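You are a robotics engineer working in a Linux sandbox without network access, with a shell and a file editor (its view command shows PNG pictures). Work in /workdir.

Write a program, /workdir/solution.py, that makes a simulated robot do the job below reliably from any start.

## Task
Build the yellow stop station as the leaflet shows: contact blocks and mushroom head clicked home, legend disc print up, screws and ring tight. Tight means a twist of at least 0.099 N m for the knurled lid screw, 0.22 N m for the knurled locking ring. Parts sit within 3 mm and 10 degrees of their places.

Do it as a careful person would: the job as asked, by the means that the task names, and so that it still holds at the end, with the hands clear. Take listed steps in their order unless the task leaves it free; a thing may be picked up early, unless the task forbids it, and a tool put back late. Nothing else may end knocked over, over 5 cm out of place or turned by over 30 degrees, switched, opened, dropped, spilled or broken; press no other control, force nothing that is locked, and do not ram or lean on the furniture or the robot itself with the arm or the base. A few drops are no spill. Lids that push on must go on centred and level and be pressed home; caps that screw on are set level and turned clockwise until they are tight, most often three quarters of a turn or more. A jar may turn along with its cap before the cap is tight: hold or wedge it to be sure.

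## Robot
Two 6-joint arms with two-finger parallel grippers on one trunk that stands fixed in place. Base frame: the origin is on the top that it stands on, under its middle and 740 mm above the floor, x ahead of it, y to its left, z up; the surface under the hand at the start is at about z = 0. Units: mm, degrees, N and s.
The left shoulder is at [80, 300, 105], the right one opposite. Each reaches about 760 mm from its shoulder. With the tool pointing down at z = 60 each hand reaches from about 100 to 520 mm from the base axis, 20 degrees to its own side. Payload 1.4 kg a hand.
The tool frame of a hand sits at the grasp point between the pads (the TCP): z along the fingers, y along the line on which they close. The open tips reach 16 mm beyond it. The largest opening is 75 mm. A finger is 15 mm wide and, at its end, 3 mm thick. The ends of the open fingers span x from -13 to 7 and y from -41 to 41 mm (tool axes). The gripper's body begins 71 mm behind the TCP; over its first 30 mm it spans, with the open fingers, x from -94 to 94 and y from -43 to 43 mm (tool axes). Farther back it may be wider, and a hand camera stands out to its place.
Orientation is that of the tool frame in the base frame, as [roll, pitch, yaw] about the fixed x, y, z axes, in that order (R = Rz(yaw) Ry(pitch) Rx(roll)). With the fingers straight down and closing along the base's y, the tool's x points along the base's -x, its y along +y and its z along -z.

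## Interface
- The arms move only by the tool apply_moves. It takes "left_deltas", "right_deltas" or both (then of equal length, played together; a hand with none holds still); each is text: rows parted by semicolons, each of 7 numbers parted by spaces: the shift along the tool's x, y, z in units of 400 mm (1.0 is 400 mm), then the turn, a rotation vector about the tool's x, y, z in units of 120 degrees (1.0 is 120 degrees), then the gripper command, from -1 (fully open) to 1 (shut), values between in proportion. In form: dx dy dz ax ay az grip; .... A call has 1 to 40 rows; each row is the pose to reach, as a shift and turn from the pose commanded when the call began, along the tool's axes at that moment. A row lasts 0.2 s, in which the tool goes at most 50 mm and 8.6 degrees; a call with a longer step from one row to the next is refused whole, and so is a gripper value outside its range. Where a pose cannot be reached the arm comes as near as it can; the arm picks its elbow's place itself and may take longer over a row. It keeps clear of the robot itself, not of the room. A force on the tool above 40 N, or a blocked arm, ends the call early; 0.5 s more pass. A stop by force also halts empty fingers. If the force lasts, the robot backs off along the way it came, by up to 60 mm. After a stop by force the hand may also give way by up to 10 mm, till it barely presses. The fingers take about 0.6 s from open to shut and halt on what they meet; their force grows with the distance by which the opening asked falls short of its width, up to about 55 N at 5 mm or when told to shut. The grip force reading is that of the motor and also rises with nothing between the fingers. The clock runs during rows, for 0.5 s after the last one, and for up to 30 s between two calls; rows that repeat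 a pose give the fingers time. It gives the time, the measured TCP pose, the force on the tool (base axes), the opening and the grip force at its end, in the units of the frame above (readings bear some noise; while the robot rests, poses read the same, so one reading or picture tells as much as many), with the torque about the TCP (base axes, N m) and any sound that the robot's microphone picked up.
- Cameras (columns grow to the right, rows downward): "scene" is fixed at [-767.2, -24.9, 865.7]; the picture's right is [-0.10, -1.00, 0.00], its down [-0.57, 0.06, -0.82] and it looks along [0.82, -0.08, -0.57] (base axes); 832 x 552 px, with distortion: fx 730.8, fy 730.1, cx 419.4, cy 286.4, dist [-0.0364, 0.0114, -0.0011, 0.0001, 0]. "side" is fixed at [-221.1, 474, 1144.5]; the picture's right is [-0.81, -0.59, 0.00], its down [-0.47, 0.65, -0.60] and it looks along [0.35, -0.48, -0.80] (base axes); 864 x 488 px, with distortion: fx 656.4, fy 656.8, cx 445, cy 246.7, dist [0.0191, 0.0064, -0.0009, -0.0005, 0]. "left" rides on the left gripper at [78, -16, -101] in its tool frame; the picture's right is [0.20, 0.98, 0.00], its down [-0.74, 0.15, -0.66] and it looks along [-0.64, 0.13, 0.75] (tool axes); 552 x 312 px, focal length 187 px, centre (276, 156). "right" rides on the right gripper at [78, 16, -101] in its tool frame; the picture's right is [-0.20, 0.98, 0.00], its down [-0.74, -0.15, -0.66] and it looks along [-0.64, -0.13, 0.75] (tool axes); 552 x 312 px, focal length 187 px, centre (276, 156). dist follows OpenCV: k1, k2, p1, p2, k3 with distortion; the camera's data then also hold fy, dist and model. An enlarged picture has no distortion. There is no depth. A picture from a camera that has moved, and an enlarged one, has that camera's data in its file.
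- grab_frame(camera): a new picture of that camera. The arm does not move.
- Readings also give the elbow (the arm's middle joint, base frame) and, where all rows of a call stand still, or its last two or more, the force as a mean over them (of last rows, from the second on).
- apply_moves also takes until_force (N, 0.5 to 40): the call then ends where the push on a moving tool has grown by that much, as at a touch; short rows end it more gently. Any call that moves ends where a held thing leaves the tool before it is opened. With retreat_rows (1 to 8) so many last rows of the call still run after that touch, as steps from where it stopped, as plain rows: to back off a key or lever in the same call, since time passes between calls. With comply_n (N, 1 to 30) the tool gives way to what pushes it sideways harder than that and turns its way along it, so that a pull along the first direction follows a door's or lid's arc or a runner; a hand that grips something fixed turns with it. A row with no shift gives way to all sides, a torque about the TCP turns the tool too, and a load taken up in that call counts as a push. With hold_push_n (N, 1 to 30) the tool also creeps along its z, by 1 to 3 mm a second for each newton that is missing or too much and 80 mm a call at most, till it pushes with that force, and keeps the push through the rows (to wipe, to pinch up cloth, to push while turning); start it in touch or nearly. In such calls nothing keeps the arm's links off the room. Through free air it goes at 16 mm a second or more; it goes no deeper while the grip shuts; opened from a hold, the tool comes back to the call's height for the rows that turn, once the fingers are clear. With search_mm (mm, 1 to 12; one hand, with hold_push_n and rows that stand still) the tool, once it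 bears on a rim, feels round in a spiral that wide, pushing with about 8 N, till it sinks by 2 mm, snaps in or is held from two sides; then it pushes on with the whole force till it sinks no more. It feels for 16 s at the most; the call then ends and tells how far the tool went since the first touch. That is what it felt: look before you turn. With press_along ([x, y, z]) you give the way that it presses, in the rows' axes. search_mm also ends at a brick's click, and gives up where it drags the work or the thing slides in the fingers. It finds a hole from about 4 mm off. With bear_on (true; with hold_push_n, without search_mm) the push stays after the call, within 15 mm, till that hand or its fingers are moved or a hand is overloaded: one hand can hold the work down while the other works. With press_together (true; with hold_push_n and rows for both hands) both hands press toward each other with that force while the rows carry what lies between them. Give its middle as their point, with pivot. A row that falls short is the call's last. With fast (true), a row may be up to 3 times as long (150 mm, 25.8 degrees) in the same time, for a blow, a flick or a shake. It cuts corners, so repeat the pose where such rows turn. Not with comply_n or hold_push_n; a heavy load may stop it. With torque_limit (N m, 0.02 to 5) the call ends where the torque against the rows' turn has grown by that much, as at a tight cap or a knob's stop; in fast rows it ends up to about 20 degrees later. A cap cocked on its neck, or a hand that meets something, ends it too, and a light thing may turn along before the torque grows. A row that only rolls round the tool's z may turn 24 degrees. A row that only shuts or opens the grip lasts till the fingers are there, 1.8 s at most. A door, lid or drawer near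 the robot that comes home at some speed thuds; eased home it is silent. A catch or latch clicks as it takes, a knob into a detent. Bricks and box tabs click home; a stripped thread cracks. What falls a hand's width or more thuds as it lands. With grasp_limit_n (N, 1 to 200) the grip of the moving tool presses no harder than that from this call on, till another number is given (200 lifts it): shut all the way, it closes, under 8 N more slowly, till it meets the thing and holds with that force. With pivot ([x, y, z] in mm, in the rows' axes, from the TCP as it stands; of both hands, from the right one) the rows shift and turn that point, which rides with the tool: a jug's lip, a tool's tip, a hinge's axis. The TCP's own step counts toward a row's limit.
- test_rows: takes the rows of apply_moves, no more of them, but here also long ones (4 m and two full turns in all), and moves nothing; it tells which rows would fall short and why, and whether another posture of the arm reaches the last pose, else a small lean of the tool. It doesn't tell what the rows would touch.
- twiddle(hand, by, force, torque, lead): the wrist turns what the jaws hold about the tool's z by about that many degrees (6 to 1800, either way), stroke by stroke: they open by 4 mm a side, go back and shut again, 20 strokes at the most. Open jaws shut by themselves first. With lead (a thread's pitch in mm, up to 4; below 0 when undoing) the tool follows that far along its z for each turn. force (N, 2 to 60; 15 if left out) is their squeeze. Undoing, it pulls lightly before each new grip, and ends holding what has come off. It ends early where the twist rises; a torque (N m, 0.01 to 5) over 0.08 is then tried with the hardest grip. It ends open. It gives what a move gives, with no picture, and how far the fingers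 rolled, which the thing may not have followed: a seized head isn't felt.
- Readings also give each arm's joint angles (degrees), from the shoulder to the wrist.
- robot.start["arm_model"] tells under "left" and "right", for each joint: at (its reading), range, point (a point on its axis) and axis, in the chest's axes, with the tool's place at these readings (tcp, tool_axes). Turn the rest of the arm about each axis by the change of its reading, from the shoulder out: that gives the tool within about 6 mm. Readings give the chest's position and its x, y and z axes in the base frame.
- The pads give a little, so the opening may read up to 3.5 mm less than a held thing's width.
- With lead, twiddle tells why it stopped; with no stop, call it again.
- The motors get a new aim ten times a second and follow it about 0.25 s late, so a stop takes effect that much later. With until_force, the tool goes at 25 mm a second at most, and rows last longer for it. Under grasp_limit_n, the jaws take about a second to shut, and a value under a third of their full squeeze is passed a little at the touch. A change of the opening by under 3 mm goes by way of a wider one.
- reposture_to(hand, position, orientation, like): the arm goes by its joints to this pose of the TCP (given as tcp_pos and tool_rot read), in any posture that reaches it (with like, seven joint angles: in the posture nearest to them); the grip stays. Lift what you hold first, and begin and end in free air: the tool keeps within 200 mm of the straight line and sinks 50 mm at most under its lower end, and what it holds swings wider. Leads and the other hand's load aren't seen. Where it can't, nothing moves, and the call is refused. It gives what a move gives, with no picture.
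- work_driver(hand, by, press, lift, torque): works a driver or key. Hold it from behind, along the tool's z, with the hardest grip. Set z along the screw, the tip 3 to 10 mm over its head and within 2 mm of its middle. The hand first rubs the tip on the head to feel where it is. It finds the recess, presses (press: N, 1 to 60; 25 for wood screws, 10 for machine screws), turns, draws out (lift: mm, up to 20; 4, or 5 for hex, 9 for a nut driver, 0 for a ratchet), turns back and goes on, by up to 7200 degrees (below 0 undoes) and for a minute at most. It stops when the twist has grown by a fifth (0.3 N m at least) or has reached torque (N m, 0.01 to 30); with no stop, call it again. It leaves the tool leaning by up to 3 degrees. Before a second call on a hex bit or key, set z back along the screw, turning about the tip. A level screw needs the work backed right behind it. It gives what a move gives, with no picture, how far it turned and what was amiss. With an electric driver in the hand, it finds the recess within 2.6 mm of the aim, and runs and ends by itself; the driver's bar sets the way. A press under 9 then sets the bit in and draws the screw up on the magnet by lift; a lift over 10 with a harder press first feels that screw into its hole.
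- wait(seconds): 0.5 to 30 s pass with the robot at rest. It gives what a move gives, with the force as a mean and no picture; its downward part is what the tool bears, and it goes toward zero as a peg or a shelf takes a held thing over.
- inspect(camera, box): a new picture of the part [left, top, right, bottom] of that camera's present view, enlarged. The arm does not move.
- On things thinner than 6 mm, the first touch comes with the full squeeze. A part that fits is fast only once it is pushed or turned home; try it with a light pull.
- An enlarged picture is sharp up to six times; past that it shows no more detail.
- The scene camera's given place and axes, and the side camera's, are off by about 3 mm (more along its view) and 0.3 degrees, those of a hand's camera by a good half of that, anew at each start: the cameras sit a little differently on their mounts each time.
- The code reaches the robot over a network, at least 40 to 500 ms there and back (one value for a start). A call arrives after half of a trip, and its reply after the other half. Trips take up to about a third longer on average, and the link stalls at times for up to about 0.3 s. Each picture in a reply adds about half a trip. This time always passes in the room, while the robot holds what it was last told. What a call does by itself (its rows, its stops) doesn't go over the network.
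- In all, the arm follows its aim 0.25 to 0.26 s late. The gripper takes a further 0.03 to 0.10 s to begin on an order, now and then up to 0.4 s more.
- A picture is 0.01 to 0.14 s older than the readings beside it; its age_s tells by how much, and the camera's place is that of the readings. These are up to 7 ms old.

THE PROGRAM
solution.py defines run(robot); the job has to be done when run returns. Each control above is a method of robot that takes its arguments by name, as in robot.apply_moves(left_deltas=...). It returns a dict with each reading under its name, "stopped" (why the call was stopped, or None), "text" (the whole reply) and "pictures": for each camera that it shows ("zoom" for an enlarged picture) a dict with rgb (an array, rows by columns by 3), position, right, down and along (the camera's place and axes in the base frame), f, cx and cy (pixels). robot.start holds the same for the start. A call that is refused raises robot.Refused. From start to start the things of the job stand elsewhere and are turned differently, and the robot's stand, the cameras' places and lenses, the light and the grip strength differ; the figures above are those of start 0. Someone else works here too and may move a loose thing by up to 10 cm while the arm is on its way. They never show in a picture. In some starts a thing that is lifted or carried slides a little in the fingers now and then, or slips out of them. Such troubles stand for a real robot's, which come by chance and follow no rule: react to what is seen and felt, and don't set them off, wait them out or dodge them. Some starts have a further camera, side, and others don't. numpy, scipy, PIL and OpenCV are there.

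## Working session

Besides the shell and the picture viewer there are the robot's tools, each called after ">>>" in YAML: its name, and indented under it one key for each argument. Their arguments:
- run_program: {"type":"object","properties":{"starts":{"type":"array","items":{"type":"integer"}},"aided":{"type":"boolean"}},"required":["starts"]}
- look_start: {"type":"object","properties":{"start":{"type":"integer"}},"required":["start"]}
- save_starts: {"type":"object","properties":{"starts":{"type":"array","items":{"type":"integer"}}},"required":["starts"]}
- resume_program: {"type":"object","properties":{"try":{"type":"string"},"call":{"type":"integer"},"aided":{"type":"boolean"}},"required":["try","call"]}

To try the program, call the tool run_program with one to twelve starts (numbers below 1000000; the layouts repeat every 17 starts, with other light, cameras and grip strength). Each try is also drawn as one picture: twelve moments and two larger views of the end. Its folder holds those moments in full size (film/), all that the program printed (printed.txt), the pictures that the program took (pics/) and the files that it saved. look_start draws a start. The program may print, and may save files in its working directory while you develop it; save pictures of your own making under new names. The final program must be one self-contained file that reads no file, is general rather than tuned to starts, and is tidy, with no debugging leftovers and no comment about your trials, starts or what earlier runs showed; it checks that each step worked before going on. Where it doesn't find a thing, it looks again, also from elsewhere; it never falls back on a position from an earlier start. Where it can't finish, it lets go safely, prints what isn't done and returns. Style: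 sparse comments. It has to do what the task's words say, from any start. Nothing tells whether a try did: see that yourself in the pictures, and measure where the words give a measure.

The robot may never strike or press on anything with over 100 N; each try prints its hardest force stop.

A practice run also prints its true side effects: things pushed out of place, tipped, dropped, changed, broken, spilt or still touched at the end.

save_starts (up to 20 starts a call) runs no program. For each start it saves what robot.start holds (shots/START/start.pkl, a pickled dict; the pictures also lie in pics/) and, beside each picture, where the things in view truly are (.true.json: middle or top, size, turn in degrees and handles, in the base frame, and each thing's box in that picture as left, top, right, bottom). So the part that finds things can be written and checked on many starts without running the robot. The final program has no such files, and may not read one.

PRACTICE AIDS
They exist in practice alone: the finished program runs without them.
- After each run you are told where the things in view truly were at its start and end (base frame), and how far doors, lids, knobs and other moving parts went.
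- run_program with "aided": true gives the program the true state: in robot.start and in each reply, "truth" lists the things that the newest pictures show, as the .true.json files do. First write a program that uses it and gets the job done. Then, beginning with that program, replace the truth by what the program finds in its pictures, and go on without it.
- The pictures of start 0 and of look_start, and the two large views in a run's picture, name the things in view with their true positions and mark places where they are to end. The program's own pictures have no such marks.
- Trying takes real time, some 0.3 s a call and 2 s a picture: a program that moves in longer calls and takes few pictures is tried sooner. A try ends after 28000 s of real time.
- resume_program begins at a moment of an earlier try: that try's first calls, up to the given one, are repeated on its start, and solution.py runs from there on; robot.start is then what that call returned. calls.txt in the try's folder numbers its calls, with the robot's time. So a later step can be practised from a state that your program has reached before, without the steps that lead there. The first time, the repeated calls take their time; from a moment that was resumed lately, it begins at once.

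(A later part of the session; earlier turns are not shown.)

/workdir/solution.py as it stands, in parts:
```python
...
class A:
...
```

```bash
cd /workdir; cut -c1-330 runs/003_start1/printed.txt; ls runs/003_start1/pics | wc -l
```

```text
/workdir/runs/003_start1 2 ['Refused', '_answer', '_n', 'start']
go [ 399.1 -295.8  155.4] err [ -1.    0.  -11.1] [ 0.  -0.2  0. ] F [0.2, -0.2, -0.1] j [0.5, 26.9, 0.0, 67.1, 87.4, 89.6, 0.2] t 1.8 real 0.76 None []
clock: 1.8
left_tcp_pos: [306.7, 295.4, 178.8]
left_tool_rot: [-179.3, 28.6, -179.9]
left_contact_force: [-0.2, 0.0, -1.0]
left_ft_torque: [0.01, 0.03, 0.0]
left_finger_gap: 74.9
left_grasp_force: 0.1
left_joint angles: [0.7, -21.0, 0.0, 111.2, 61.2, 89.7, 0.7]
left_elbow: [-14.0, 300.6, 351.8]
right_tcp_pos: [398.1, -295.8, 144.3]
right_tool_rot: [179.6, -1.4, -179.7]
right_contact_force: [0.2, -0.2, -0.1]
right_ft_torque: [0.0, -0.02, 0.03]
right_finger_gap: 75.1
right_grasp_force: 0.1
right_joint angles: [0.5, 26.9, 0.0, 67.1, 87.4, 89.6, 0.2]
right_elbow: [201.6, -301.0, 339.3]
right hand out of reach, approached as far as the arm can: row 2 (row 2: joint 4 at its end (1 is at the shoulder); short by 10.0 mm and 0.0 degrees)
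right joints allow a turn about the tool's z of: [120.0, -120.0]
chest position: [0.0, -0.2, 104.9]
chest axes: [[1.0, 0.0, 0.0], [0.0, 1.0, 0.0], [0.0, 0.0, 1.0]]
dict_keys(['stopped', 'text', 'clock', 'left_tcp_pos', 'left_tool_rot', 'left_contact_force', 'left_ft_torque', 'left_finger_gap', 'left_grasp_force', 'left_joint angles', 'left_elbow', 'right_tcp_pos', 'right_tool_rot', 'right_contact_force', 'right_ft_torque', 'right_finger_gap', 'right_grasp_force', 'right_joint angles', 'rig
go [ 390. -190.  130.] err [-0.4  0.  -7.3] [ 0.3 -0.2  0.3] F [1.6, -0.1, 2.6] j [16.3, 26.2, 0.0, 72.7, 80.8, 89.8, 16.0] t 3.5 real 0.61 None []
go [ 391. -190.  130.] err [-1.4  0.  -7.3] [ 0.3 -0.2  0.3] F [-0.2, 0.7, 1.0] j [16.3, 26.3, 0.0, 72.6, 80.8, 89.8, 16.0] t 4.5 real 0.44 None []
go [ 392. -190.  130.] err [-2.2 -0.2 -7.3] [ 0.3 -0.2  0.3] F [-1.5, -0.6, -0.9] j [16.3, 26.3, 0.0, 72.6, 80.8, 89.8, 16.0] t 5.6 real 0.44 None []
go [ 393. -190.  130.] err [-3.2  0.  -7.3] [ 0.3 -0.2  0.3] F [-2.7, -1.1, -1.8] j [16.3, 26.3, 0.0, 72.5, 80.9, 89.8, 16.0] t 6.6 real 0.73 None []
go [ 394. -190.  130.] err [-3.4  0.2 -7. ] [ 0.3 -0.3  0.3] F [-3.2, -1.4, -1.9] j [16.3, 26.5, 0.0, 72.2, 80.9, 89.8, 16.0] t 7.7 real 0.51 None []
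go [ 395. -190.  130.] err [-3.8  0.5 -7.3] [ 0.3 -0.2  0.3] F [-3.9, -1.7, -1.9] j [16.3, 26.7, 0.0, 72.0, 80.9, 89.8, 16.0] t 8.7 real 0.50 None []
go [ 396. -190.  130.] err [-4.3  0.6 -7.8] [ 0.3 -0.2  0.3] F [-4.7, -1.3, -1.6] j [16.3, 26.9, 0.0, 71.9, 81.0, 89.8, 16.1] t 9.8 real 0.38 None []
go [ 395. -190.  130.] err [-3.4  0.2 -8.2] [ 0.3 -0.2  0.2] F [-1.3, -1.0, 0.0] j [16.3, 26.9, 0.0, 71.9, 80.9, 89.8, 16.0] t 10.8 real 0.38 None []
go [ 394. -190.  130.] err [-2.5  0.3 -8.2] [ 0.3 -0.2  0.3] F [-0.2, -0.5, -0.5] j [16.3, 26.8, 0.0, 72.0, 80.9, 89.8, 16.1] t 11.8 real 0.76 None []
go [ 393. -190.  130.] err [-1.5  0.3 -8.2] [ 0.3 -0.2  0.3] F [-0.2, -0.4, 0.0] j [16.3, 26.8, 0.0, 72.0, 80.9, 89.8, 16.1] t 12.9 real 0.37 None []
go [ 392. -190.  130.] err [-1.3  0.6 -9. ] [0.2 0.  0.2] F [2.1, 1.5, 1.2] j [16.4, 26.8, 0.0, 72.3, 80.8, 89.8, 16.2] t 13.9 real 0.37 None []
go [ 391. -190.  130.] err [-1.3  0.2 -9.9] [0.2 0.2 0.2] F [2.8, 0.1, 1.4] j [16.4, 26.8, 0.0, 72.6, 80.8, 89.8, 16.2] t 15.0 real 0.37 None []
go [ 390. -190.  130.] err [-0.3  0.2 -9.8] [0.2 0.2 0.2] F [2.3, 1.3, 1.9] j [16.4, 26.7, 0.0, 72.6, 80.8, 89.8, 16.2] t 16.0 real 0.38 None []
go [ 389. -190.  130.] err [ -0.4   0.1 -10.9] [0.1 0.4 0.2] F [3.0, 0.2, 1.9] j [16.4, 26.7, 0.0, 72.9, 80.7, 89.8, 16.1] t 17.1 real 0.89 None []
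go [ 388. -190.  130.] err [ -0.7  -0.3 -12.3] [-0.   0.7  0.2] F [3.1, 0.8, 1.3] j [16.4, 26.6, 0.0, 73.5, 80.6, 89.8, 16.2] t 18.1 real 0.42 None []
go [ 388. -189.  130.] err [ -0.8  -1.1 -12.3] [-0.   0.7  0.2] F [3.3, 0.2, 1.1] j [16.4, 26.6, 0.0, 73.4, 80.6, 89.8, 16.3] t 19.1 real 0.36 None []
go [ 388. -188.  130.] err [ -1.2  -0.3 -12.1] [-0.   0.7  0.2] F [3.0, 0.7, 1.8] j [16.7, 26.6, 0.0, 73.5, 80.6, 89.8, 16.5] t 20.2 real 0.36 None []
go [ 388. -187.  130.] err [ -1.3  -1.2 -12.1] [-0.   0.7  0.2] F [3.4, 0.2, 1.0] j [16.7, 26.6, 0.0, 73.5, 80.6, 89.8, 16.5] t 21.2 real 0.40 None []
go [ 388. -186.  130.] err [ -1.7  -0.8 -12.2] [-0.   0.7  0.2] F [1.1, 0.3, 0.4] j [16.9, 26.6, 0.0, 73.4, 80.6, 89.8, 16.7] t 22.3 real 0.84 None []
go [ 388. -185.  130.] err [ -2.   -0.9 -12.2] [-0.   0.7  0.2] F [2.5, -0.5, -0.2] j [17.1, 26.6, 0.0, 73.4, 80.6, 89.8, 16.8] t 23.3 real 0.36 None []
go [ 388. -184.  130.] err [ -2.4  -0.6 -12.2] [-0.   0.7  0.3] F [1.9, -1.0, -0.3] j [17.2, 26.6, 0.0, 73.4, 80.6, 89.8, 17.0] t 24.4 real 0.37 None []
go [ 388. -185.  130.] err [ -2.4   0.3 -12.2] [-0.   0.6  0.3] F [1.9, 0.2, 0.7] j [17.2, 26.5, 0.0, 73.5, 80.6, 89.8, 17.0] t 25.4 real 0.38 None []
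go [ 388. -186.  130.] err [ -2.4   0.8 -12.1] [-0.   0.6  0.2] F [2.3, 0.5, 0.2] j [17.2, 26.5, 0.0, 73.5, 80.6, 89.8, 17.0] t 26.5 real 0.46 None []
go [ 388. -187.  130.] err [ -2.2   1.4 -12.1] [-0.   0.6  0.1] F [1.4, 0.0, 0.2] j [17.1, 26.6, 0.0, 73.4, 80.6, 89.8, 17.0] t 27.5 real 0.77 None []
go [ 388. -188.  130.] err [ -1.9   1.8 -12.1] [-0.   0.6  0. ] F [2.2, 1.1, 0.7] j [17.0, 26.5, 0.0, 73.5, 80.6, 89.8, 17.0] t 28.6 real 0.46 None []
go [ 388. -189.  130.] err [ -1.8   2.6 -12.1] [-0.   0.6  0. ] F [2.3, 1.5, 1.4] j [17.0, 26.5, 0.0, 73.5, 80.6, 89.8, 17.0] t 29.6 real 0.41 None []
go [ 388. -190.  130.] err [ -1.4   3.7 -12.3] [ 0.1  0.5 -0. ] F [3.6, 1.9, 0.9] j [17.0, 26.5, 0.0, 73.5, 80.4, 89.8, 17.0] t 30.7 real 0.39 None []
go [ 388. -191.  130.] err [ -1.9   3.4 -13.3] [-0.   0.7  0.1] F [4.6, 1.5, 1.7] j [16.8, 26.4, 0.0, 73.9, 80.3, 89.8, 16.8] t 31.7 real 0.49 None []
go [ 388. -192.  130.] err [ -1.8   3.6 -12.9] [-0.   0.6  0. ] F [3.4, 0.8, 0.0] j [16.7, 26.4, 0.0, 73.9, 80.3, 89.8, 16.7] t 32.8 real 0.77 None []
go [ 388. -192.  129.] err [ -1.8   3.6 -12.1] [-0.   0.6  0. ] F [3.4, 1.2, 0.8] j [16.7, 26.4, 0.0, 73.9, 80.3, 89.8, 16.7] t 33.8 real 0.52 None []
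go [ 388. -192.  128.] err [ -2.1   3.5 -12.3] [-0.   0.7  0. ] F [3.3, 1.7, 1.5] j [16.7, 26.4, 0.0, 74.2, 80.0, 89.8, 16.7] t 34.9 real 0.44 None []
go [ 388. -192.  127.] err [ -2.3   3.1 -12.4] [-0.   0.7  0. ] F [3.8, 1.0, 1.2] j [16.7, 26.3, 0.0, 74.5, 79.8, 89.8, 16.7] t 35.9 real 0.47 None []
go [ 388. -192.  126.] err [ -2.    3.1 -11.9] [-0.   0.6  0. ] F [4.5, 0.6, 0.4] j [16.7, 26.3, 0.0, 74.7, 79.6, 89.8, 16.6] t 36.9 real 0.54 None []
go [ 388. -192.  125.] err [ -1.2   3.4 -11.2] [-0.   0.5  0. ] F [3.2, 2.4, 1.4] j [16.7, 26.3, 0.0, 74.7, 79.5, 89.8, 16.6] t 38.1 real 0.86 None []
go [ 388. -192.  124.] err [ -1.5   3.  -11.4] [-0.   0.6  0. ] F [3.8, 1.9, 1.8] j [16.6, 26.3, 0.0, 75.0, 79.2, 89.8, 16.6] t 39.1 real 0.52 None []
go [ 388. -192.  125.] err [ -1.5   3.  -12.4] [-0.   0.6  0. ] F [2.7, 2.5, 1.6] j [16.6, 26.3, 0.0, 75.0, 79.2, 89.8, 16.6] t 40.2 real 0.42 None []
go [ 388. -192.  126.] err [ -2.    3.  -13.2] [-0.   0.6  0. ] F [4.8, 1.7, 0.8] j [16.6, 26.2, 0.0, 75.1, 79.2, 89.8, 16.6] t 41.2 real 0.64 None []
go [ 388. -192.  127.] err [ -2.    3.  -14.2] [-0.   0.6  0. ] F [0.2, 1.0, -0.1] j [16.6, 26.2, 0.0, 75.1, 79.2, 89.8, 16.6] t 42.2 real 0.43 None []
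go [ 388. -192.  128.] err [ -2.2   2.9 -15. ] [-0.   0.7  0. ] F [-0.8, 0.0, -1.4] j [16.6, 26.2, 0.0, 75.1, 79.3, 89.8, 16.6] t 43.3 real 0.84 None []
go [ 388. -192.  129.] err [ -2.5   2.6 -15.4] [-0.   0.7  0. ] F [-0.2, 0.9, -1.1] j [16.6, 26.2, 0.0, 75.0, 79.5, 89.8, 16.6] t 44.3 real 0.42 None []
go [ 388. -192.  130.] err [ -2.7   2.5 -16.3] [ 0.   0.8 -0. ] F [-0.4, 0.5, -1.7] j [16.6, 26.2, 0.0, 75.0, 79.6, 89.8, 16.6] t 45.4 real 0.38 None []
go [ 388. -192.  131.] err [ -2.1   2.7 -15.4] [0.  0.6 0. ] F [1.1, -0.5, -2.3] j [16.6, 26.2, 0.0, 74.5, 79.9, 89.8, 16.5] t 46.5 real 0.43 None []
go [ 388. -192.  132.] err [ -2.1   2.4 -15.3] [0.  0.6 0. ] F [-0.7, -0.4, -1.5] j [16.6, 26.2, 0.0, 74.2, 80.1, 89.8, 16.5] t 47.5 real 0.58 None []
clock: 50.1
left_tcp_pos: [306.6, 295.4, 178.7]
left_tool_rot: [-179.3, 28.6, -179.9]
left_contact_force: [0.0, 0.5, 0.2]
left_mean force: [-0.05, -0.07, -0.02]
left_ft_torque: [-0.01, -0.01, -0.01]
left_finger_gap: 74.9
left_grasp_force: 0.2
left_joint angles: [0.7, -21.0, 0.0, 111.2, 61.2, 89.7, 0.7]
left_elbow: [-14.0, 300.6, 351.8]
right_tcp_pos: [386.0, -189.6, 116.9]
right_tool_rot: [180.0, -0.6, -180.0]
right_contact_force: [-0.3, 0.8, -1.3]
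right_mean force: [-0.47, 0.21, -1.6]
right_ft_torque: [0.01, -0.02, -0.03]
right_finger_gap: 75.1
right_grasp_force: 0.1
right_joint angles: [16.5, 26.2, 0.0, 74.2, 80.1, 89.8, 16.5]
right_elbow: [188.5, -261.4, 341.3]
chest position: [0.0, -0.2, 104.9]
chest axes: [[1.0, 0.0, 0.0], [0.0, 1.0, 0.0], [0.0, 0.0, 1.0]]
0.5810389518737793 taken
0.5264377593994141 3.00 times; it has an f, cx and cy of its own
{'stopped': None, 'text': 'right hand would fall short: row 1 (row 1: joint 4 at its end (1 is at the shoulder); short by 310.0 mm and 0.0 degrees; no clear posture reaches the last pose from here)', 'right hand would fall short': 'row 1 (row 1: joint 4 at its end (1 is at the shoulder); short by 310.0 mm and 0.0 degrees; no cle
12
```

```bash
cd /workdir; cat > /tmp/k.py <<'EOF'
import pickle,numpy as np
from scipy.spatial.transform import Rotation as Ro
np.set_printoptions(precision=2,suppress=True,linewidth=200)
for s in (0,1,5,8,9,14):
  d=pickle.load(open(f'shots/{s}/start.pkl','rb'))
  print(s,d['chest position'],list(d['pictures']))
  for h in ('left','right'):
    m=d['arm_model'][h]
    P=np.array(m['point']);A=np.array(m['axis']);q=np.array(m['at'])
    q0=np.array([0,0,0,90,0,90,0.])
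    R=np.eye(3);t=np.zeros(3);out=[]
    for i in range(7):
        out.append(np.r_[R@P[i]+t,R@A[i]])
        if i==2: continue
        Ri=Ro.from_rotvec(A[i]/np.linalg.norm(A[i])*(q0[i]-q[i]),degrees=True).as_matrix()
        t=t+R@(P[i]-Ri@P[i]);R=R@Ri
    if s in(0,8):
        print(h,q);print(np.array(out))
    print(h,R@np.array(m['tcp'])+t,(R@np.array(m['tool_axes']).T).ravel(), d[h+'_tcp_pos'],d[h+'_tool_rot'])
    c=d['pictures'][h];Rt=Ro.from_euler('xyz',d[h+'_tool_rot'],degrees=True).as_matrix()
    np.set_printoptions(precision=4);print('   cam',Rt.T@(c['position']-d[h+'_tcp_pos']),Rt.T@c['right'],Rt.T@c['down'],Rt.T@c['along'],c['f'],c['rgb'].shape);np.set_printoptions(precision=2)
EOF
python3 /tmp/k.py; for s in $(seq 0 16); do ls shots/$s/pics | grep -c side.png; done | xargs
```

```text
0 [0.0, -0.0, 105.1] ['scene', 'right', 'left', 'side']
left [  0.74 -21.23   0.   111.1   60.95  89.82   0.71]
[[ 60.   300.   -40.9    0.     0.    -1.  ]
 [ 80.   299.96   0.    -0.     1.     0.  ]
 [ 80.   299.96   0.     0.     0.     0.  ]
 [ 80.   300.02 264.02  -0.     1.     0.  ]
 [325.06 299.99 324.06  -0.     1.     0.  ]
 [399.07 300.   363.49   0.    -0.     1.  ]
 [434.38 299.99 323.96  -1.     0.     0.  ]]
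left [565.39 299.97 280.02] [-0.  0.  1.  0.  1. -0. -1.  0. -0.] [307.9, 295.7, 180.3] [-179.4, 29.2, -179.9]
   cam [  78.1781  -16.2559 -101.2647] [0.2025 0.9793 0.0016] [-0.7395  0.154  -0.6552] [-0.6419  0.1315  0.7554] 187.3 (312, 552, 3)
right [ 0.46 26.44  0.   71.65 83.08 89.65  0.78]
[[  60.   -300.    -40.9     0.      0.      1.  ]
 [  80.   -299.96    0.     -0.      1.      0.  ]
 [  80.   -299.96    0.      0.      0.      0.  ]
 [  80.04 -300.01  264.04   -0.      1.     -0.  ]
 [ 324.95 -299.93  324.     -0.      1.     -0.  ]
 [ 398.96 -299.93  363.52   -0.     -0.     -1.  ]
 [ 434.17 -300.02  324.03    1.      0.     -0.  ]]
right [ 565.21 -299.93  280.  ] [-0. -0.  1. -0.  1.  0. -1. -0. -0.] [399.5, -295.4, 127.1] [179.7, -1.2, 179.7]
   cam [  77.4013   15.9315 -100.319 ] [-0.2041  0.979   0.0012] [-0.7388 -0.1531 -0.6564] [-0.6423 -0.135   0.7545] 187.3 (312, 552, 3)
1 [0.0, -0.2, 104.9] ['scene', 'right', 'left', 'side']
left [565.38 300.05 280.11] [ 0. -0.  1.  0.  1. -0. -1.  0.  0.] [306.7, 295.6, 178.8] [-179.3, 28.6, -179.8]
   cam [  77.3735  -15.5242 -100.5465] [0.2016 0.9795 0.0016] [-0.7383  0.153  -0.6571] [-0.6438  0.1314  0.7539] 187.3 (312, 552, 3)
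right [ 565.22 -299.99  280.07] [ 0.  0.  1.  0.  1.  0. -1.  0.  0.] [399.1, -295.8, 125.4] [179.6, -1.6, -179.7]
   cam [  78.2619   15.9974 -100.5448] [-0.2039  0.979  -0.0007] [-0.7374 -0.154  -0.6576] [-0.6438 -0.1336  0.7534] 187.3 (312, 552, 3)
5 [0.1, -0.1, 105.1] ['scene', 'right', 'left', 'side']
left [565.3  300.   280.04] [ 0. -0.  1.  0.  1. -0. -1.  0.  0.] [298.1, 243.9, 126.1] [-179.9, -0.9, 179.9]
   cam [  78.1615  -15.409  -100.4579] [0.2029 0.9791 0.0002] [-0.7379  0.1531 -0.6572] [-0.6436  0.1332  0.7537] 187.3 (312, 552, 3)
right [ 565.18 -300.03  280.14] [ 0.  0.  1. -0.  1. -0. -1. -0.  0.] [190.7, -628.5, 116.7] [-179.5, 0.1, 179.5]
   cam [  77.4734   15.7486 -100.2766] [-0.2021  0.9793 -0.0004] [-0.7391 -0.1528 -0.656 ] [-0.6425 -0.1323  0.7547] 187.3 (312, 552, 3)
8 [0.0, 0.0, 105.1] ['scene', 'right', 'left', 'side']
left [ 0.48 25.3   0.   76.14 79.34 89.59  0.64]
[[ 60.   300.   -40.9    0.     0.    -1.  ]
 [ 80.   299.97  -0.    -0.     1.     0.  ]
 [ 80.   299.97  -0.     0.     0.     0.  ]
 [ 79.97 300.   264.01  -0.     1.     0.  ]
 [324.95 300.01 323.99  -0.     1.     0.  ]
 [398.92 300.04 363.5   -0.    -0.     1.  ]
 [434.16 300.06 323.98  -1.    -0.    -0.  ]]
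left [565.18 300.02 280.07] [ 0. -0.  1.  0.  1.  0. -1.  0.  0.] [397.5, 295.4, 114.3] [-179.6, -0.8, -179.8]
   cam [  76.9722  -16.0413 -100.9256] [ 0.2034  0.979  -0.0003] [-0.7392  0.1534 -0.6558] [-0.6421  0.1336  0.755 ] 187.3 (312, 552, 3)
right [ 0.5  26.28  0.   73.47 82.56 89.52  0.15]
[[  60.   -300.    -40.9     0.      0.      1.  ]
 [  80.   -299.97    0.     -0.      1.      0.  ]
 [  80.   -299.97    0.      0.      0.      0.  ]
 [  80.02 -300.    264.     -0.      1.      0.  ]
 [ 325.   -300.    324.05   -0.      1.     -0.  ]
 [ 399.07 -300.02  363.57    0.      0.     -1.  ]
 [ 434.29 -299.95  324.06    1.      0.     -0.  ]]
right [ 565.27 -299.92  280.11] [ 0. -0.  1.  0.  1.  0. -1.  0. -0.] [394.8, -295.1, 121.0] [179.5, -2.3, -179.7]
   cam [  77.9167   15.8628 -100.3194] [-0.2007  0.9797  0.0007] [-0.7399 -0.151  -0.6555] [-0.6421 -0.132   0.7552] 187.3 (312, 552, 3)
9 [0.1, 0.1, 104.9] ['scene', 'right', 'left', 'side']
left [565.24 300.04 279.98] [ 0. -0.  1. -0.  1. -0. -1.  0.  0.] [396.2, 294.6, 112.6] [-179.5, -1.2, -179.9]
   cam [  76.9571  -16.2494 -100.7725] [0.2039 0.979  0.0007] [-0.738   0.1542 -0.657 ] [-0.6433  0.1334  0.754 ] 187.3 (312, 552, 3)
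right [ 565.33 -299.96  280.11] [ 0. -0.  1.  0.  1.  0. -1. -0.  0.] [396.5, -295.2, 119.4] [179.7, -1.9, 179.8]
   cam [  77.8258   16.1655 -100.2916] [-0.2012  0.9795  0.0001] [-0.7386 -0.1517 -0.657 ] [-0.6434 -0.1322  0.754 ] 187.3 (312, 552, 3)
14 [-0.1, 0.1, 105.1] ['scene', 'right', 'left', 'side']
left [565.32 300.06 280.08] [-0. -0.  1.  0.  1.  0. -1.  0.  0.] [388.2, 220.6, 117.5] [-179.6, -0.8, 179.8]
   cam [  77.96    -16.6708 -100.7074] [0.2038 0.979  0.0018] [-0.7383  0.1549 -0.6566] [-0.643   0.1326  0.7544] 187.3 (312, 552, 3)
right [ 565.32 -299.94  280.02] [ 0. -0.  1. -0.  1.  0. -1. -0.  0.] [395.4, -295.0, 125.3] [179.5, -1.9, 180.0]
   cam [  77.3776   16.3772 -100.4507] [-0.202   0.9793  0.0017] [-0.739  -0.1512 -0.6566] [-0.6427 -0.134   0.7543] 187.3 (312, 552, 3)
1 1 1 1 1 1 1 1 1 1 1 1 1 1 1 1 1
```

```bash
mkdir -p /workdir/dev; cd /workdir; cat > dev/kin.py <<'EOF'
import numpy as np
from scipy.spatial.transform import Rotation
SHOULDER={'left':np.array([60.,300,105]),'right':np.array([60.,-300,105])}
LOW=np.array([-148.,-88,2,-88,2,-118]); HIGH=np.array([148.,118,175,88,178,118])
def rot(axis,deg):
    a=np.zeros(3); a['xyz'.index(axis)]=deg
    return Rotation.from_rotvec(a,degrees=True).as_matrix()
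def T(R=np.eye(3),p=(0,0,0)):
    M=np.eye(4); M[:3,:3]=R; M[:3,3]=p; return M
def inv(M): return T(M[:3,:3].T,-M[:3,:3].T@M[:3,3])
def rv(R): return Rotation.from_matrix(R[:3,:3]).as_rotvec(degrees=True)
R0=rot('y',90); WRIST=np.array([44.,0,166.2])
def joints(r,h):
    q=np.delete(np.array(r[h+'_joint angles'],float),2)
    if h=='left': q=q*[-1,1,1,1,-1,-1]+[0,0,0,0,180,0]
    return q
def fk(h,q):
    A=rot('z',q[0]); B=A@rot('y',q[1]); C=A@rot('y',q[1]+q[2]-90); D=C@rot('y',q[3])
    R=D@rot('z',90-q[4])@rot('x',q[5])@R0
    return T(R,SHOULDER[h]+A@[20,0,0]+B@[0,0,264]+C@[245,0,60]+D@[74,0,0]+R@WRIST)
def ik(h,M):
    R=M[:3,:3]; w=M[:3,3]-R@WRIST-SHOULDER[h]
    a=np.degrees(np.arctan2(w[1],w[0])); L=rot('z',-a)@R@R0.T
    side=np.degrees(np.arcsin(np.clip(L[1,0],-1,1))); pitch=np.degrees(np.arctan2(-L[2,0],L[0,0]))
    if pitch<-90: pitch+=360
    X=rot('z',-side)@rot('y',-pitch)@L; roll=np.degrees(np.arctan2(X[2,1],X[1,1]))
    x=np.hypot(w[0],w[1])-20-74*np.cos(np.radians(pitch)); z=w[2]+74*np.sin(np.radians(pitch))
    d=np.hypot(x,z); f=np.hypot(245,60)
    if d>264+f-0.5 or d<40: return None
    q2=np.degrees(np.arctan2(x,z)-np.arccos((d*d+264**2-f*f)/(2*d*264)))
    q3=180-np.degrees(np.arccos((264**2+f*f-d*d)/(2*264*f))-np.arctan2(60,245))
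    return np.array([a,q2,q3,pitch-(q2+q3-90),90-side,roll])
def margin(h,M):
    q=ik(h,M)
    return -99 if q is None else min((q-LOW).min(),(HIGH-q).min())
def pose(r,h): return T(Rotation.from_euler('xyz',r[h+'_tool_rot'],degrees=True).as_matrix(),r[h+'_tcp_pos'])
def down(yaw,lean=0): return rot('z',yaw)@rot('y',180-lean)
EOF
cat > /tmp/k.py <<'EOF'
import sys;sys.path.insert(0,'/workdir/dev')
from kin import *
import pickle
np.set_printoptions(precision=2,suppress=True,linewidth=200)
for s in (0,5,14):
  d=pickle.load(open(f'shots/{s}/start.pkl','rb'))
  for h in ('left','right'):
    q=joints(d,h);M=pose(d,h);E=inv(M)@fk(h,q);print(q,ik(h,M),E[:3,3],rv(E))
print('max height per lean, radius (roll 0)')
for lean in (-30,-15,0,10,20,30,45,60,75):
    print(lean,[ (r,[(min(z),max(z)) if z else None for z in [[z for z in range(0,400,5) if margin('right',T(down(0,lean),[60+r,-300,z]))>2]]][0]) for r in (60,100,150,200,250,300,350,400,450,500,550,600,650,680)])
EOF
python3 /tmp/k.py
```

```text
[ -0.7 -21.2 111.1  61.   90.2  -0.7] [ -0.74 -21.27 111.17  60.89  90.19  -0.73] [ 0.12  0.15 -0.05] [-0.01  0.1  -0.  ]
[ 0.5 26.4 71.7 83.1 89.7  0.8] [ 0.52 26.43 71.66 83.11 89.68  0.82] [ 0.15 -0.15 -0.03] [0.02 0.   0.  ]
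[-11.1   4.1 100.3  76.4  90.3 -11. ] [-11.11   4.13 100.25  76.48  90.27 -11.01] [-0.1  -0.07  0.12] [ 0.04 -0.06 -0.  ]
[-61.9  21.9  80.3  77.3  90.2 -61.5] [-61.96  21.84  80.35  77.32  90.15 -61.46] [-0.34 -0.24  0.12] [ 0.03  0.04 -0.1 ]
[-11.8  25.   75.8  79.8  90.6 -11.6] [-11.82  25.01  75.83  79.86  90.55 -11.62] [-0.35 -0.05 -0.16] [ 0.07 -0.09  0.  ]
[ 0.5 26.1 72.7 83.1 89.5  0.5] [ 0.53 26.08 72.73 83.09 89.48  0.53] [-0.07 -0.24  0.  ] [0.02 0.   0.  ]
max height per lean, radius (roll 0)
-30 [(60, (0, 90)), (100, (0, 95)), (150, (0, 90)), (200, (0, 75)), (250, (0, 45)), (300, (0, 0)), (350, None), (400, None), (450, None), (500, None), (550, None), (600, None), (650, None), (680, None)]
-15 [(60, (0, 100)), (100, (0, 115)), (150, (0, 120)), (200, (0, 120)), (250, (0, 110)), (300, (0, 85)), (350, (0, 50)), (400, None), (450, None), (500, None), (550, None), (600, None), (650, None), (680, None)]
0 [(60, (0, 110)), (100, (0, 140)), (150, (0, 160)), (200, (0, 170)), (250, (0, 170)), (300, (0, 160)), (350, (0, 135)), (400, (0, 100)), (450, (0, 40)), (500, None), (550, None), (600, None), (650, None), (680, None)]
10 [(60, (0, 120)), (100, (0, 155)), (150, (0, 185)), (200, (0, 200)), (250, (0, 210)), (300, (0, 205)), (350, (0, 190)), (400, (0, 165)), (450, (0, 120)), (500, (0, 45)), (550, None), (600, None), (650, None), (680, None)]
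20 [(60, (0, 135)), (100, (0, 180)), (150, (0, 215)), (200, (0, 240)), (250, (0, 250)), (300, (0, 250)), (350, (0, 240)), (400, (0, 220)), (450, (0, 190)), (500, (0, 130)), (550, (0, 25)), (600, None), (650, None), (680, None)]
30 [(60, (15, 150)), (100, (0, 210)), (150, (0, 255)), (200, (0, 280)), (250, (0, 295)), (300, (0, 300)), (350, (0, 290)), (400, (0, 275)), (450, (0, 250)), (500, (0, 200)), (550, (0, 130)), (600, (0, 5)), (650, None), (680, None)]
45 [(60, None), (100, (70, 275)), (150, (0, 320)), (200, (0, 350)), (250, (0, 365)), (300, (0, 370)), (350, (0, 370)), (400, (0, 355)), (450, (0, 325)), (500, (0, 290)), (550, (0, 240)), (600, (0, 170)), (650, (0, 60)), (680, None)]
60 [(60, None), (100, None), (150, (110, 395)), (200, (45, 395)), (250, (30, 395)), (300, (0, 395)), (350, (0, 395)), (400, (0, 395)), (450, (0, 395)), (500, (0, 370)), (550, (0, 330)), (600, (0, 275)), (650, (0, 205)), (680, (0, 150))]
75 [(60, None), (100, None), (150, (205, 395)), (200, (140, 395)), (250, (95, 395)), (300, (75, 395)), (350, (0, 395)), (400, (0, 395)), (450, (0, 395)), (500, (0, 395)), (550, (0, 395)), (600, (0, 370)), (650, (0, 310)), (680, (0, 270))]
```

```bash
cd /workdir; cat > dev/mv.py <<'EOF'
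from kin import *
import time,pickle
np.set_printoptions(precision=2,suppress=True,linewidth=200)
CAM={}
class Arm:
    def __init__(s,robot,h):
        s.robot=robot;s.h=h;s.r=robot.start;s.cmd=pose(s.r,h);s.g=-1
        c=robot.start['pictures'].get(h)
        if c is not None: s.mount=inv(pose(s.r,h))@campose(c)
    def rows(s,path,**kw):
        rows=[]
        for M in path:
            D=inv(s.cmd)@M; rows.append(np.r_[D[:3,3]/400,rv(D)/120,s.g])
        s.r=s.robot.apply_moves(**{s.h+'_deltas':';'.join(' '.join('%.6f'%v for v in x) for x in rows)},**kw)
        s.cmd=path[-1]
        if s.r['stopped'] or 'reach' in s.r['text']: print('!!',s.r['stopped'],[l for l in s.r['text'].split('\n') if 'reach' in l])
        return s.r
    def go(s,M,step=35,hold=1,**kw):
        a,b=ik(s.h,s.cmd),ik(s.h,M)
        for n in range(1,200):
            path=[fk(s.h,a+(b-a)*k/n) for k in range(n+1)]
            if all(np.linalg.norm(p[:3,3]-q[:3,3])<step and np.linalg.norm(rv(inv(p)@q))<8.2 for p,q in zip(path,path[1:])): break
        path=path[1:]+[M]*hold
        for i in range(0,len(path),40): s.rows(path[i:i+40],**kw)
        return s.r
    @property
    def now(s): return pose(s.r,s.h)
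    @property
    def q(s): return joints(s.r,s.h)
def campose(c): return T(np.c_[c['right'],c['down'],c['along']],c['position'])
def proj(c,P):
    X=(np.atleast_2d(P)-c['position'])@np.c_[c['right'],c['down'],c['along']]
    return X[:,:2]/X[:,2:]*c['f']+[c['cx'],c['cy']]
def zbox(u,v,z,W=552,H=312):
    w,h=W/z,H/z
    u=np.clip(u,w/2,W-w/2);v=np.clip(v,h/2,H-h/2)
    return [int(round(x)) for x in (u-w/2,v-h/2,u+w/2,v+h/2)]
EOF
cat > solution.py <<'EOF'
import sys;sys.path.insert(0,'/workdir/dev')
from mv import *
def run(robot):
    a=Arm(robot,'right');log=[]
    things=robot.start['truth']
    for t in things:
        if 'leaflet' in t['name']: continue
        c=np.array(t['centre'],float);d=c-SHOULDER['right'];az=np.degrees(np.arctan2(d[1],d[0]));r=np.hypot(*d[:2])
        big=max(t['size'])>60
        for roll in (-75,0,75):
            for lean in (0,10,20,30,40):
                R=rot('z',az)@rot('y',-lean)@down(roll)
                p=c+[0,0,t['size'][2]/2]-R[:,2]*(55 if big else 42)
                M=T(R,p)
                if margin('right',M)>4: break
            else: continue
            if p[1]>-60 and p[0]>300: continue
            def up(M):
                q=ik('right',M)
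                for k in range(40):
                    N=T(M[:3,:3],M[:3,3]);N[2,3]=130
                    dd=N[:3,3]-SHOULDER['right'];A=rot('z',np.degrees(np.arctan2(dd[1],dd[0])))
                    N[:3,:3]=A@rot('y',-2*k)@A.T@M[:3,:3]
                    if margin('right',N)>3: return N
            a.go(up(a.cmd),hold=0);a.go(up(M),hold=0);a.go(M,hold=2)
            full=robot.grab_frame(camera='right')['pictures']['right']
            u,v=proj(full,c)[0]
            z=robot.inspect(camera='right',box=zbox(u,v,1.8 if big else 3))['pictures']['zoom']
            log.append(dict(t=t,q=a.q,M=a.now,full=full,zoom=z))
            print(len(log)-1,t['name'],a.q,a.r['clock'])
    pickle.dump(log,open('log.pkl','wb'))
EOF
```

```text
(no output)
```

>>> run_program:
  starts: [6,14]
  aided: true

```text
start 6: the program ran to its end; ended at 242 s after 195 calls; force stops 0; side effects: none; picture: runs/004_start6/film.png
truly, at the start (base frame, mm): stop station base middle [282.0, -148.0, 24.0], turned -47.0 degrees; cable grommet middle [426.0, -131.0, 10.0], turned -138.0 degrees; cable grommet middle [73.0, 40.0, 10.0], turned -117.0 degrees; stop station lid middle [370.0, -382.0, 30.0], turned 141.0 degrees; legend disc middle [489.0, -288.0, 31.0], turned -54.0 degrees; contact block middle [140.0, -12.0, 22.0], turned 168.0 degrees; contact block middle [126.0, -217.0, 22.0], turned -128.0 degrees; contact block middle [168.0, -300.0, 22.0], turned -10.0 degrees; knurled lid screw middle [565.0, -245.0, 8.0], turned -116.0 degrees; knurled lid screw middle [655.0, -213.0, 8.0], turned 44.0 degrees; knurled locking ring middle [288.0, -296.0, 5.0], turned -63.0 degrees; mushroom head middle [104.0, -117.0, 11.0], turned -147.0 degrees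; screw holder middle [462.0, -252.0, 18.0], turned -54.0 degrees; stop station leaflet middle [493.0, 14.0, 133.0], turned -46.0 degrees
truly, at the end (base frame, mm): stop station base middle [282.0, -148.0, 24.0], turned -47.0 degrees; cable grommet middle [426.0, -131.0, 10.0], turned -138.0 degrees; cable grommet middle [73.0, 40.0, 10.0], turned -117.0 degrees; stop station lid middle [370.0, -382.0, 30.0], turned 141.0 degrees; legend disc middle [489.0, -288.0, 31.0], turned -54.0 degrees; contact block middle [140.0, -12.0, 22.0], turned 168.0 degrees; contact block middle [126.0, -217.0, 22.0], turned -128.0 degrees; contact block middle [168.0, -300.0, 22.0], turned -10.0 degrees; knurled lid screw middle [565.0, -245.0, 8.0], turned -116.0 degrees; knurled lid screw middle [655.0, -213.0, 8.0], turned 44.0 degrees; knurled locking ring middle [288.0, -296.0, 5.0], turned -63.0 degrees; mushroom head middle [104.0, -117.0, 11.0], turned -147.0 degrees; screw holder middle [462.0, -252.0, 18.0], turned -54.0 degrees; stop station leaflet middle [493.0, 14.0, 133.0], turned -46.0 degrees
 [ 40.  -14.8 112.1  76.2  89.6 -60.9] 166.7
!! None ['right hand out of reach, approached as far as the arm can: row 3 (row 3: joint 4 at its end (1 is at the shoulder); short by 3.0 mm and 4.0 degrees)']
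26 knurled lid screw [ 45.4 -14.5 113.   79.3  90.7 -74.1] 171.6
27 knurled lid screw [ 29.2 -12.4 117.9  53.5  84.4  58.4] 179.6
28 knurled lid screw [ 39.2 -18.8 123.3  43.8  86.5  -6.5] 185.8
29 knurled lid screw [ 50.  -15.5 120.7  53.2  91.6 -71.7] 192.1
!! None ['right hand out of reach, approached as far as the arm can: row 7 (row 7: joint 4 at its end (1 is at the shoulder); short by 9.0 mm and 3.0 degrees)']
30 knurled locking ring [ 31.7 -20.  116.5  70.4  90.1 -38.7] 198.1
!! None ['right hand out of reach, approached as far as the arm can: row 5 (row 5: joint 4 at its end (1 is at the shoulder); short by 3.0 mm and 8.0 degrees)']
31 knurled locking ring [ 34.  -24.1 120.7  70.5  90.2 -66.5] 204.2
!! None ['right hand out of reach, approached as far as the arm can: row 4 (row 4: joint 4 at its end (1 is at the shoulder); short by 3.0 mm and 8.0 degrees)']
32 knurled locking ring [ 32.7 -27.9 123.9  70.8  90.3 -90.2] 209.9
!! None ['right hand out of reach, approached as far as the arm can: row 1 (row 1: joint 4 at its end (1 is at the shoulder); short by 9.0 mm and 2.0 degrees)']
33 mushroom head [ 37.5 -30.4 123.4  73.1  91.1 -80.6] 214.6
!! None ['right hand out of reach, approached as far as the arm can: row 3 (row 3: joint 4 at its end (1 is at the shoulder); short by 2.0 mm and 8.0 degrees)']
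34 mushroom head [ 35.5 -32.4 125.   73.7  91.1 -97.4] 219.5
!! None ['right hand out of reach, approached as far as the arm can: row 3 (row 3: joint 4, 6 at its end (1 is at the shoulder); short by 2.0 mm and 8.0 degrees)']
35 mushroom head [  32.6  -34.4  126.8   73.5   90.7 -115.4] 224.4
!! None ['right hand out of reach, approached as far as the arm can: row 9 (row 9: joint 4 at its end (1 is at the shoulder); short by 8.0 mm and 5.0 degrees)']
36 screw holder [ 22.5  -7.8  94.8  77.5  88.7 -57.7] 230.6
!! None ['right hand out of reach, approached as far as the arm can: row 5 (row 5: joint 4 at its end (1 is at the shoulder); short by 2.0 mm and 8.0 degrees)']
37 screw holder [ 24.2 -11.   99.4  77.9  92.4 -85.9] 235.9
!! None ['right hand out of reach, approached as far as the arm can: row 4 (row 4: joint 4, 6 at its end (1 is at the shoulder); short by 1.0 mm and 3.0 degrees)']
38 screw holder [  20.1  -13.9  101.1   80.2   88.3 -116.6] 240.9

start 14: the program ran to its end; ended at 215 s after 180 calls; force stops 0; side effects: none; picture: runs/004_start14/film.png
truly, at the start (base frame, mm): stop station base middle [259.0, -305.0, 24.0], turned -130.0 degrees; cable grommet middle [270.0, -12.0, 10.0], turned -55.0 degrees; cable grommet middle [345.0, -13.0, 10.0], turned 134.0 degrees; stop station lid middle [381.0, -372.0, 30.0], turned -132.0 degrees; legend disc middle [524.0, -259.0, 31.0], turned -32.0 degrees; contact block middle [368.0, -108.0, 22.0], turned -14.0 degrees; contact block middle [370.0, -268.0, 22.0], turned 35.0 degrees; contact block middle [229.0, -155.0, 22.0], turned 169.0 degrees; knurled lid screw middle [604.0, -446.0, 8.0], turned -56.0 degrees; knurled lid screw middle [318.0, -183.0, 8.0], turned -49.0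 degrees; knurled locking ring middle [488.0, -480.0, 5.0], turned -169.0 degrees; mushroom head middle [68.0, 92.0, 11.0], turned 28.0 degrees; screw holder middle [486.0, -235.0, 18.0], turned -32.0 degrees; stop station leaflet middle [603.0, -10.0, 133.0], turned -45.0 degrees
truly, at the end (base frame, mm): stop station base middle [259.0, -305.0, 24.0], turned -130.0 degrees; cable grommet middle [270.0, -12.0, 10.0], turned -55.0 degrees; cable grommet middle [345.0, -13.0, 10.0], turned 134.0 degrees; stop station lid middle [381.0, -372.0, 30.0], turned -132.0 degrees; legend disc middle [524.0, -259.0, 31.0], turned -32.0 degrees; contact block middle [368.0, -108.0, 22.0], turned -14.0 degrees; contact block middle [370.0, -268.0, 22.0], turned 35.0 degrees; contact block middle [229.0, -155.0, 22.0], turned 169.0 degrees; knurled lid screw middle [604.0, -446.0, 8.0], turned -56.0 degrees; knurled lid screw middle [318.0, -183.0, 8.0], turned -49.0 degrees; knurled locking ring middle [488.0, -480.0, 5.0], turned -169.0 degrees; mushroom head middle [68.0, 92.0, 11.0], turned 28.0 degrees; screw holder middle [486.0, -235.0, 18.0], turned -32.0 degrees; stop station leaflet middle [603.0, -10.0, 133.0], turned -45.0 degrees
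0 stop station base [-12.5 -11.8 119.9  72.4  89.9  63.4] 5.2
1 stop station base [ -1.4  -6.6 115.1  71.2  90.    0.5] 10.0
2 stop station base [  9.8 -12.  120.2  72.2  89.9 -63.1] 14.9
3 cable grommet [47.  22.6 90.3 66.8 89.8 68.1] 20.4
4 cable grommet [53.8 29.1 81.2 68.9 89.9  0.4] 25.6
5 cable grommet [ 60.4  22.6  91.1  66.2  90.  -68.2] 31.0
6 stop station lid [-19.5  16.4  88.1  76.1  90.3  67.6] 39.5
7 stop station lid [-12.8  21.9  79.5  78.   90.2   0.4] 44.3
8 stop station lid [ -5.7  16.2  88.6  75.8  90.2 -67.4] 49.2
9 legend disc [-0.5 36.6 67.8 65.7 89.4 69.4] 55.7
10 legend disc [ 5.  45.4 50.7 73.2 89.9  0.4] 61.1
11 legend disc [ 10.4  38.1  67.1  65.9  90.6 -69. ] 66.5
12 contact block [25.3 24.3 83.9 72.4 90.2 68.2] 73.1
13 contact block [31.7 30.  74.2 75.1 90.1  0.2] 78.4
14 contact block [ 38.3  24.   84.5  71.9  90.2 -67.8] 83.6
15 contact block [-1.3 12.5 99.6 68.  90.5 67.3] 91.4
16 contact block [ 5.8 17.9 91.5 69.9 90.2  0.5] 96.9
17 contact block [ 13.2  12.2  99.3  68.4  90.2 -67.1] 102.2
18 contact block [ 30.3  -7.  119.4  67.2  89.9  64.7] 108.5
19 contact block [ 40.4  -0.6 113.7  66.6  89.8   0.3] 113.8
20 contact block [ 50.7  -7.  118.9  67.6  89.9 -64.5] 119.1
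21 knurled lid screw [-20.   50.5  44.8  63.6  88.3  69.8] 127.8
22 knurled lid screw [-15.3  46.3  57.9  48.5  89.7   0.3] 133.1
23 knurled lid screw [-10.4  51.6  42.8  64.8  91.4 -70.3] 138.4
24 knurled lid screw [ 16.1   6.1 108.4  64.7  90.4  66.6] 144.6
25 knurled lid screw [ 24.4  12.6 101.2  65.9  90.2   0.7] 149.9
26 knurled lid screw [ 32.6   6.3 108.4  65.   90.2 -66.1] 155.3
27 knurled locking ring [-28.   50.4  47.7  81.2  89.6  69.3] 163.9
28 knurled locking ring [-23.   43.9  57.9  67.   89.8   0.1] 169.8
29 knurled locking ring [-17.7  50.9  46.8  82.   90.3 -69.3] 175.6
30 mushroom head [82.7 30.1 78.8 70.3 90.  68.6] 184.2
31 mushroom head [88.7 38.  66.8 74.6 90.   0.3] 189.5
32 mushroom head [ 94.8  30.   79.2  70.2  90.1 -68.5] 194.8
33 screw holder [ 3.2 39.8 57.7 82.  89.9 69.2] 204.1
34 screw holder [ 8.5 35.4 66.2 69.  89.8  0.3] 209.6
35 screw holder [ 14.2  40.3  57.2  82.1  90.2 -69.1] 214.9
```

```bash
cd /workdir; ls runs; cat runs/004*/printed.txt | cut -c1-120
```

```text
002_start1
003_start1
004_start14
004_start6
0 stop station base [-12.5 -11.8 119.9  72.4  89.9  63.4] 5.2
1 stop station base [ -1.4  -6.6 115.1  71.2  90.    0.5] 10.0
2 stop station base [  9.8 -12.  120.2  72.2  89.9 -63.1] 14.9
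3 cable grommet [47.  22.6 90.3 66.8 89.8 68.1] 20.4
4 cable grommet [53.8 29.1 81.2 68.9 89.9  0.4] 25.6
5 cable grommet [ 60.4  22.6  91.1  66.2  90.  -68.2] 31.0
6 stop station lid [-19.5  16.4  88.1  76.1  90.3  67.6] 39.5
7 stop station lid [-12.8  21.9  79.5  78.   90.2   0.4] 44.3
8 stop station lid [ -5.7  16.2  88.6  75.8  90.2 -67.4] 49.2
9 legend disc [-0.5 36.6 67.8 65.7 89.4 69.4] 55.7
10 legend disc [ 5.  45.4 50.7 73.2 89.9  0.4] 61.1
11 legend disc [ 10.4  38.1  67.1  65.9  90.6 -69. ] 66.5
12 contact block [25.3 24.3 83.9 72.4 90.2 68.2] 73.1
13 contact block [31.7 30.  74.2 75.1 90.1  0.2] 78.4
14 contact block [ 38.3  24.   84.5  71.9  90.2 -67.8] 83.6
15 contact block [-1.3 12.5 99.6 68.  90.5 67.3] 91.4
16 contact block [ 5.8 17.9 91.5 69.9 90.2  0.5] 96.9
17 contact block [ 13.2  12.2  99.3  68.4  90.2 -67.1] 102.2
18 contact block [ 30.3  -7.  119.4  67.2  89.9  64.7] 108.5
19 contact block [ 40.4  -0.6 113.7  66.6  89.8   0.3] 113.8
20 contact block [ 50.7  -7.  118.9  67.6  89.9 -64.5] 119.1
21 knurled lid screw [-20.   50.5  44.8  63.6  88.3  69.8] 127.8
22 knurled lid screw [-15.3  46.3  57.9  48.5  89.7   0.3] 133.1
23 knurled lid screw [-10.4  51.6  42.8  64.8  91.4 -70.3] 138.4
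24 knurled lid screw [ 16.1   6.1 108.4  64.7  90.4  66.6] 144.6
25 knurled lid screw [ 24.4  12.6 101.2  65.9  90.2   0.7] 149.9
26 knurled lid screw [ 32.6   6.3 108.4  65.   90.2 -66.1] 155.3
27 knurled locking ring [-28.   50.4  47.7  81.2  89.6  69.3] 163.9
28 knurled locking ring [-23.   43.9  57.9  67.   89.8   0.1] 169.8
29 knurled locking ring [-17.7  50.9  46.8  82.   90.3 -69.3] 175.6
30 mushroom head [82.7 30.1 78.8 70.3 90.  68.6] 184.2
31 mushroom head [88.7 38.  66.8 74.6 90.   0.3] 189.5
32 mushroom head [ 94.8  30.   79.2  70.2  90.1 -68.5] 194.8
33 screw holder [ 3.2 39.8 57.7 82.  89.9 69.2] 204.1
34 screw holder [ 8.5 35.4 66.2 69.  89.8  0.3] 209.6
35 screw holder [ 14.2  40.3  57.2  82.1  90.2 -69.1] 214.9
0 stop station base [ 25.6   3.2 106.1  71.1  89.6  65.8] 4.9
1 stop station base [34.2  8.5 99.3 71.4 89.9  0.4] 11.0
2 stop station base [ 42.9   2.9 106.5  70.9  90.  -66.1] 16.8
3 cable grommet [19.1 33.  74.9 71.7 90.  68.9] 24.8
4 cable grommet [24.7 41.  61.5 76.9 90.   0.4] 31.2
5 cable grommet [ 30.6  32.8  75.2  71.1  90.  -68.8] 37.5
6 cable grommet [80.9 19.  95.7 64.6 89.8 67.8] 44.2
!! None ["right hand out of reach, approached as far as the arm can: row 2 (row 2: the arm would meet the robot's body; 
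7 cable grommet [87.7 25.  85.7 68.5 90.   0.4] 50.1
!! None ["right hand out of reach, approached as far as the arm can: row 10 (row 10: the arm would meet the robot's body
!! None ["right hand out of reach, approached as far as the arm can: row 1 (row 1: the arm would meet the robot's body; 
8 cable grommet [ 93.7  19.8  79.8  81.   90.1 -58.2] 56.0
!! None ['right hand out of reach, approached as far as the arm can: row 1 (row 1: joint 4 at its end (1 is at the shoul
9 stop station lid [-37.5   3.   96.4  80.9  90.1  62. ] 66.3
10 stop station lid [-28.7   8.3  90.2  81.3  90.   -2.9] 72.2
11 stop station lid [-20.3   2.   97.9  80.8  89.9 -69.8] 78.1
12 legend disc [-15.8  24.6  77.6  77.1  89.6  67.8] 85.7
13 legend disc [-9.3 21.5 83.3 66.1 89.7 -0.2] 91.9
14 legend disc [ -2.8  24.5  77.5  77.3  90.  -68.7] 98.1
15 contact block [ 66.7   4.7 101.3  74.4  89.8  77.2] 105.5
16 contact block [73.7 12.  92.  75.4 90.  10.2] 111.7
17 contact block [ 82.4   8.2  97.6  74.7  90.  -56.1] 118.1
!! None ['right hand out of reach, approached as far as the arm can: row 10 (row 10: joint 4 at its end (1 is at the sho
18 contact block [ 66.5 -14.5 114.7  78.9  93.2  -2.2] 124.4
!! None ['right hand out of reach, approached as far as the arm can: row 3 (row 3: joint 4 at its end (1 is at the shoul
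19 contact block [ 67.2 -15.5 115.8  78.5  90.4 -15.7] 129.2
20 contact block [ 79.2 -25.8 122.3  81.3  90.7 -79. ] 135.4
21 contact block [ 18.5 -18.  117.1  78.8  88.6  61.4] 144.7
22 contact block [ 31.3 -11.4 112.6  77.2  89.3  -0.2] 151.0
23 contact block [ 44.4 -18.3 117.2  78.8  90.  -62.1] 157.2
!! None ['right hand out of reach, approached as far as the arm can: row 3 (row 3: joint 4 at its end (1 is at the shoul
24 knurled lid screw [ 44.4 -11.5 109.2  73.5  93.5 -45.4] 162.0
!! None ['right hand out of reach, approached as far as the arm can: row 2 (row 2: joint 4 at its end (1 is at the shoul
25 knurled lid screw [ 40.  -14.8 112.1  76.2  89.6 -60.9] 166.7
!! None ['right hand out of reach, approached as far as the arm can: row 3 (row 3: joint 4 at its end (1 is at the shoul
26 knurled lid screw [ 45.4 -14.5 113.   79.3  90.7 -74.1] 171.6
27 knurled lid screw [ 29.2 -12.4 117.9  53.5  84.4  58.4] 179.6
28 knurled lid screw [ 39.2 -18.8 123.3  43.8  86.5  -6.5] 185.8
29 knurled lid screw [ 50.  -15.5 120.7  53.2  91.6 -71.7] 192.1
!! None ['right hand out of reach, approached as far as the arm can: row 7 (row 7: joint 4 at its end (1 is at the shoul
30 knurled locking ring [ 31.7 -20.  116.5  70.4  90.1 -38.7] 198.1
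!! None ['right hand out of reach, approached as far as the arm can: row 5 (row 5: joint 4 at its end (1 is at the shoul
31 knurled locking ring [ 34.  -24.1 120.7  70.5  90.2 -66.5] 204.2
!! None ['right hand out of reach, approached as far as the arm can: row 4 (row 4: joint 4 at its end (1 is at the shoul
32 knurled locking ring [ 32.7 -27.9 123.9  70.8  90.3 -90.2] 209.9
!! None ['right hand out of reach, approached as far as the arm can: row 1 (row 1: joint 4 at its end (1 is at the shoul
33 mushroom head [ 37.5 -30.4 123.4  73.1  91.1 -80.6] 214.6
!! None ['right hand out of reach, approached as far as the arm can: row 3 (row 3: joint 4 at its end (1 is at the shoul
34 mushroom head [ 35.5 -32.4 125.   73.7  91.1 -97.4] 219.5
!! None ['right hand out of reach, approached as far as the arm can: row 3 (row 3: joint 4, 6 at its end (1 is at the sh
35 mushroom head [  32.6  -34.4  126.8   73.5   90.7 -115.4] 224.4
!! None ['right hand out of reach, approached as far as the arm can: row 9 (row 9: joint 4 at its end (1 is at the shoul
36 screw holder [ 22.5  -7.8  94.8  77.5  88.7 -57.7] 230.6
!! None ['right hand out of reach, approached as far as the arm can: row 5 (row 5: joint 4 at its end (1 is at the shoul
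37 screw holder [ 24.2 -11.   99.4  77.9  92.4 -85.9] 235.9
!! None ['right hand out of reach, approached as far as the arm can: row 4 (row 4: joint 4, 6 at its end (1 is at the sh
38 screw holder [  20.1  -13.9  101.1   80.2   88.3 -116.6] 240.9
```

```bash
cd /workdir; cat > dev/vlog.py <<'EOF'
import sys,pickle,numpy as np,cv2
from PIL import Image
def tile(ims,out,cols=3,labels=None):
    w=max(i.shape[1] for i in ims);h=max(i.shape[0] for i in ims)
    W=np.zeros((h*((len(ims)+cols-1)//cols),w*cols,3),np.uint8)
    for k,im in enumerate(ims):
        im=np.ascontiguousarray(im).copy()
        if labels is not None: cv2.putText(im,str(labels[k]),(3,14),0,0.5,(255,0,255),1)
        W[h*(k//cols):h*(k//cols)+im.shape[0],w*(k%cols):w*(k%cols)+im.shape[1]]=im
    Image.fromarray(W).save(out)
EOF
python3 - <<'EOF'
import sys;sys.path.insert(0,'dev')
from vlog import *
L=pickle.load(open('runs/004_start14/log.pkl','rb'))
I=[0,1,2,3,4,5,6,7,8,9,10,11]
tile([L[i]['zoom']['rgb'] for i in I],'/tmp/a.png',3,I)
I=[12,13,16,21,24,25,27,28,30,31,33,34]
tile([L[i]['zoom']['rgb'] for i in I],'/tmp/b.png',3,I)
EOF
```

```text
(no output)
```

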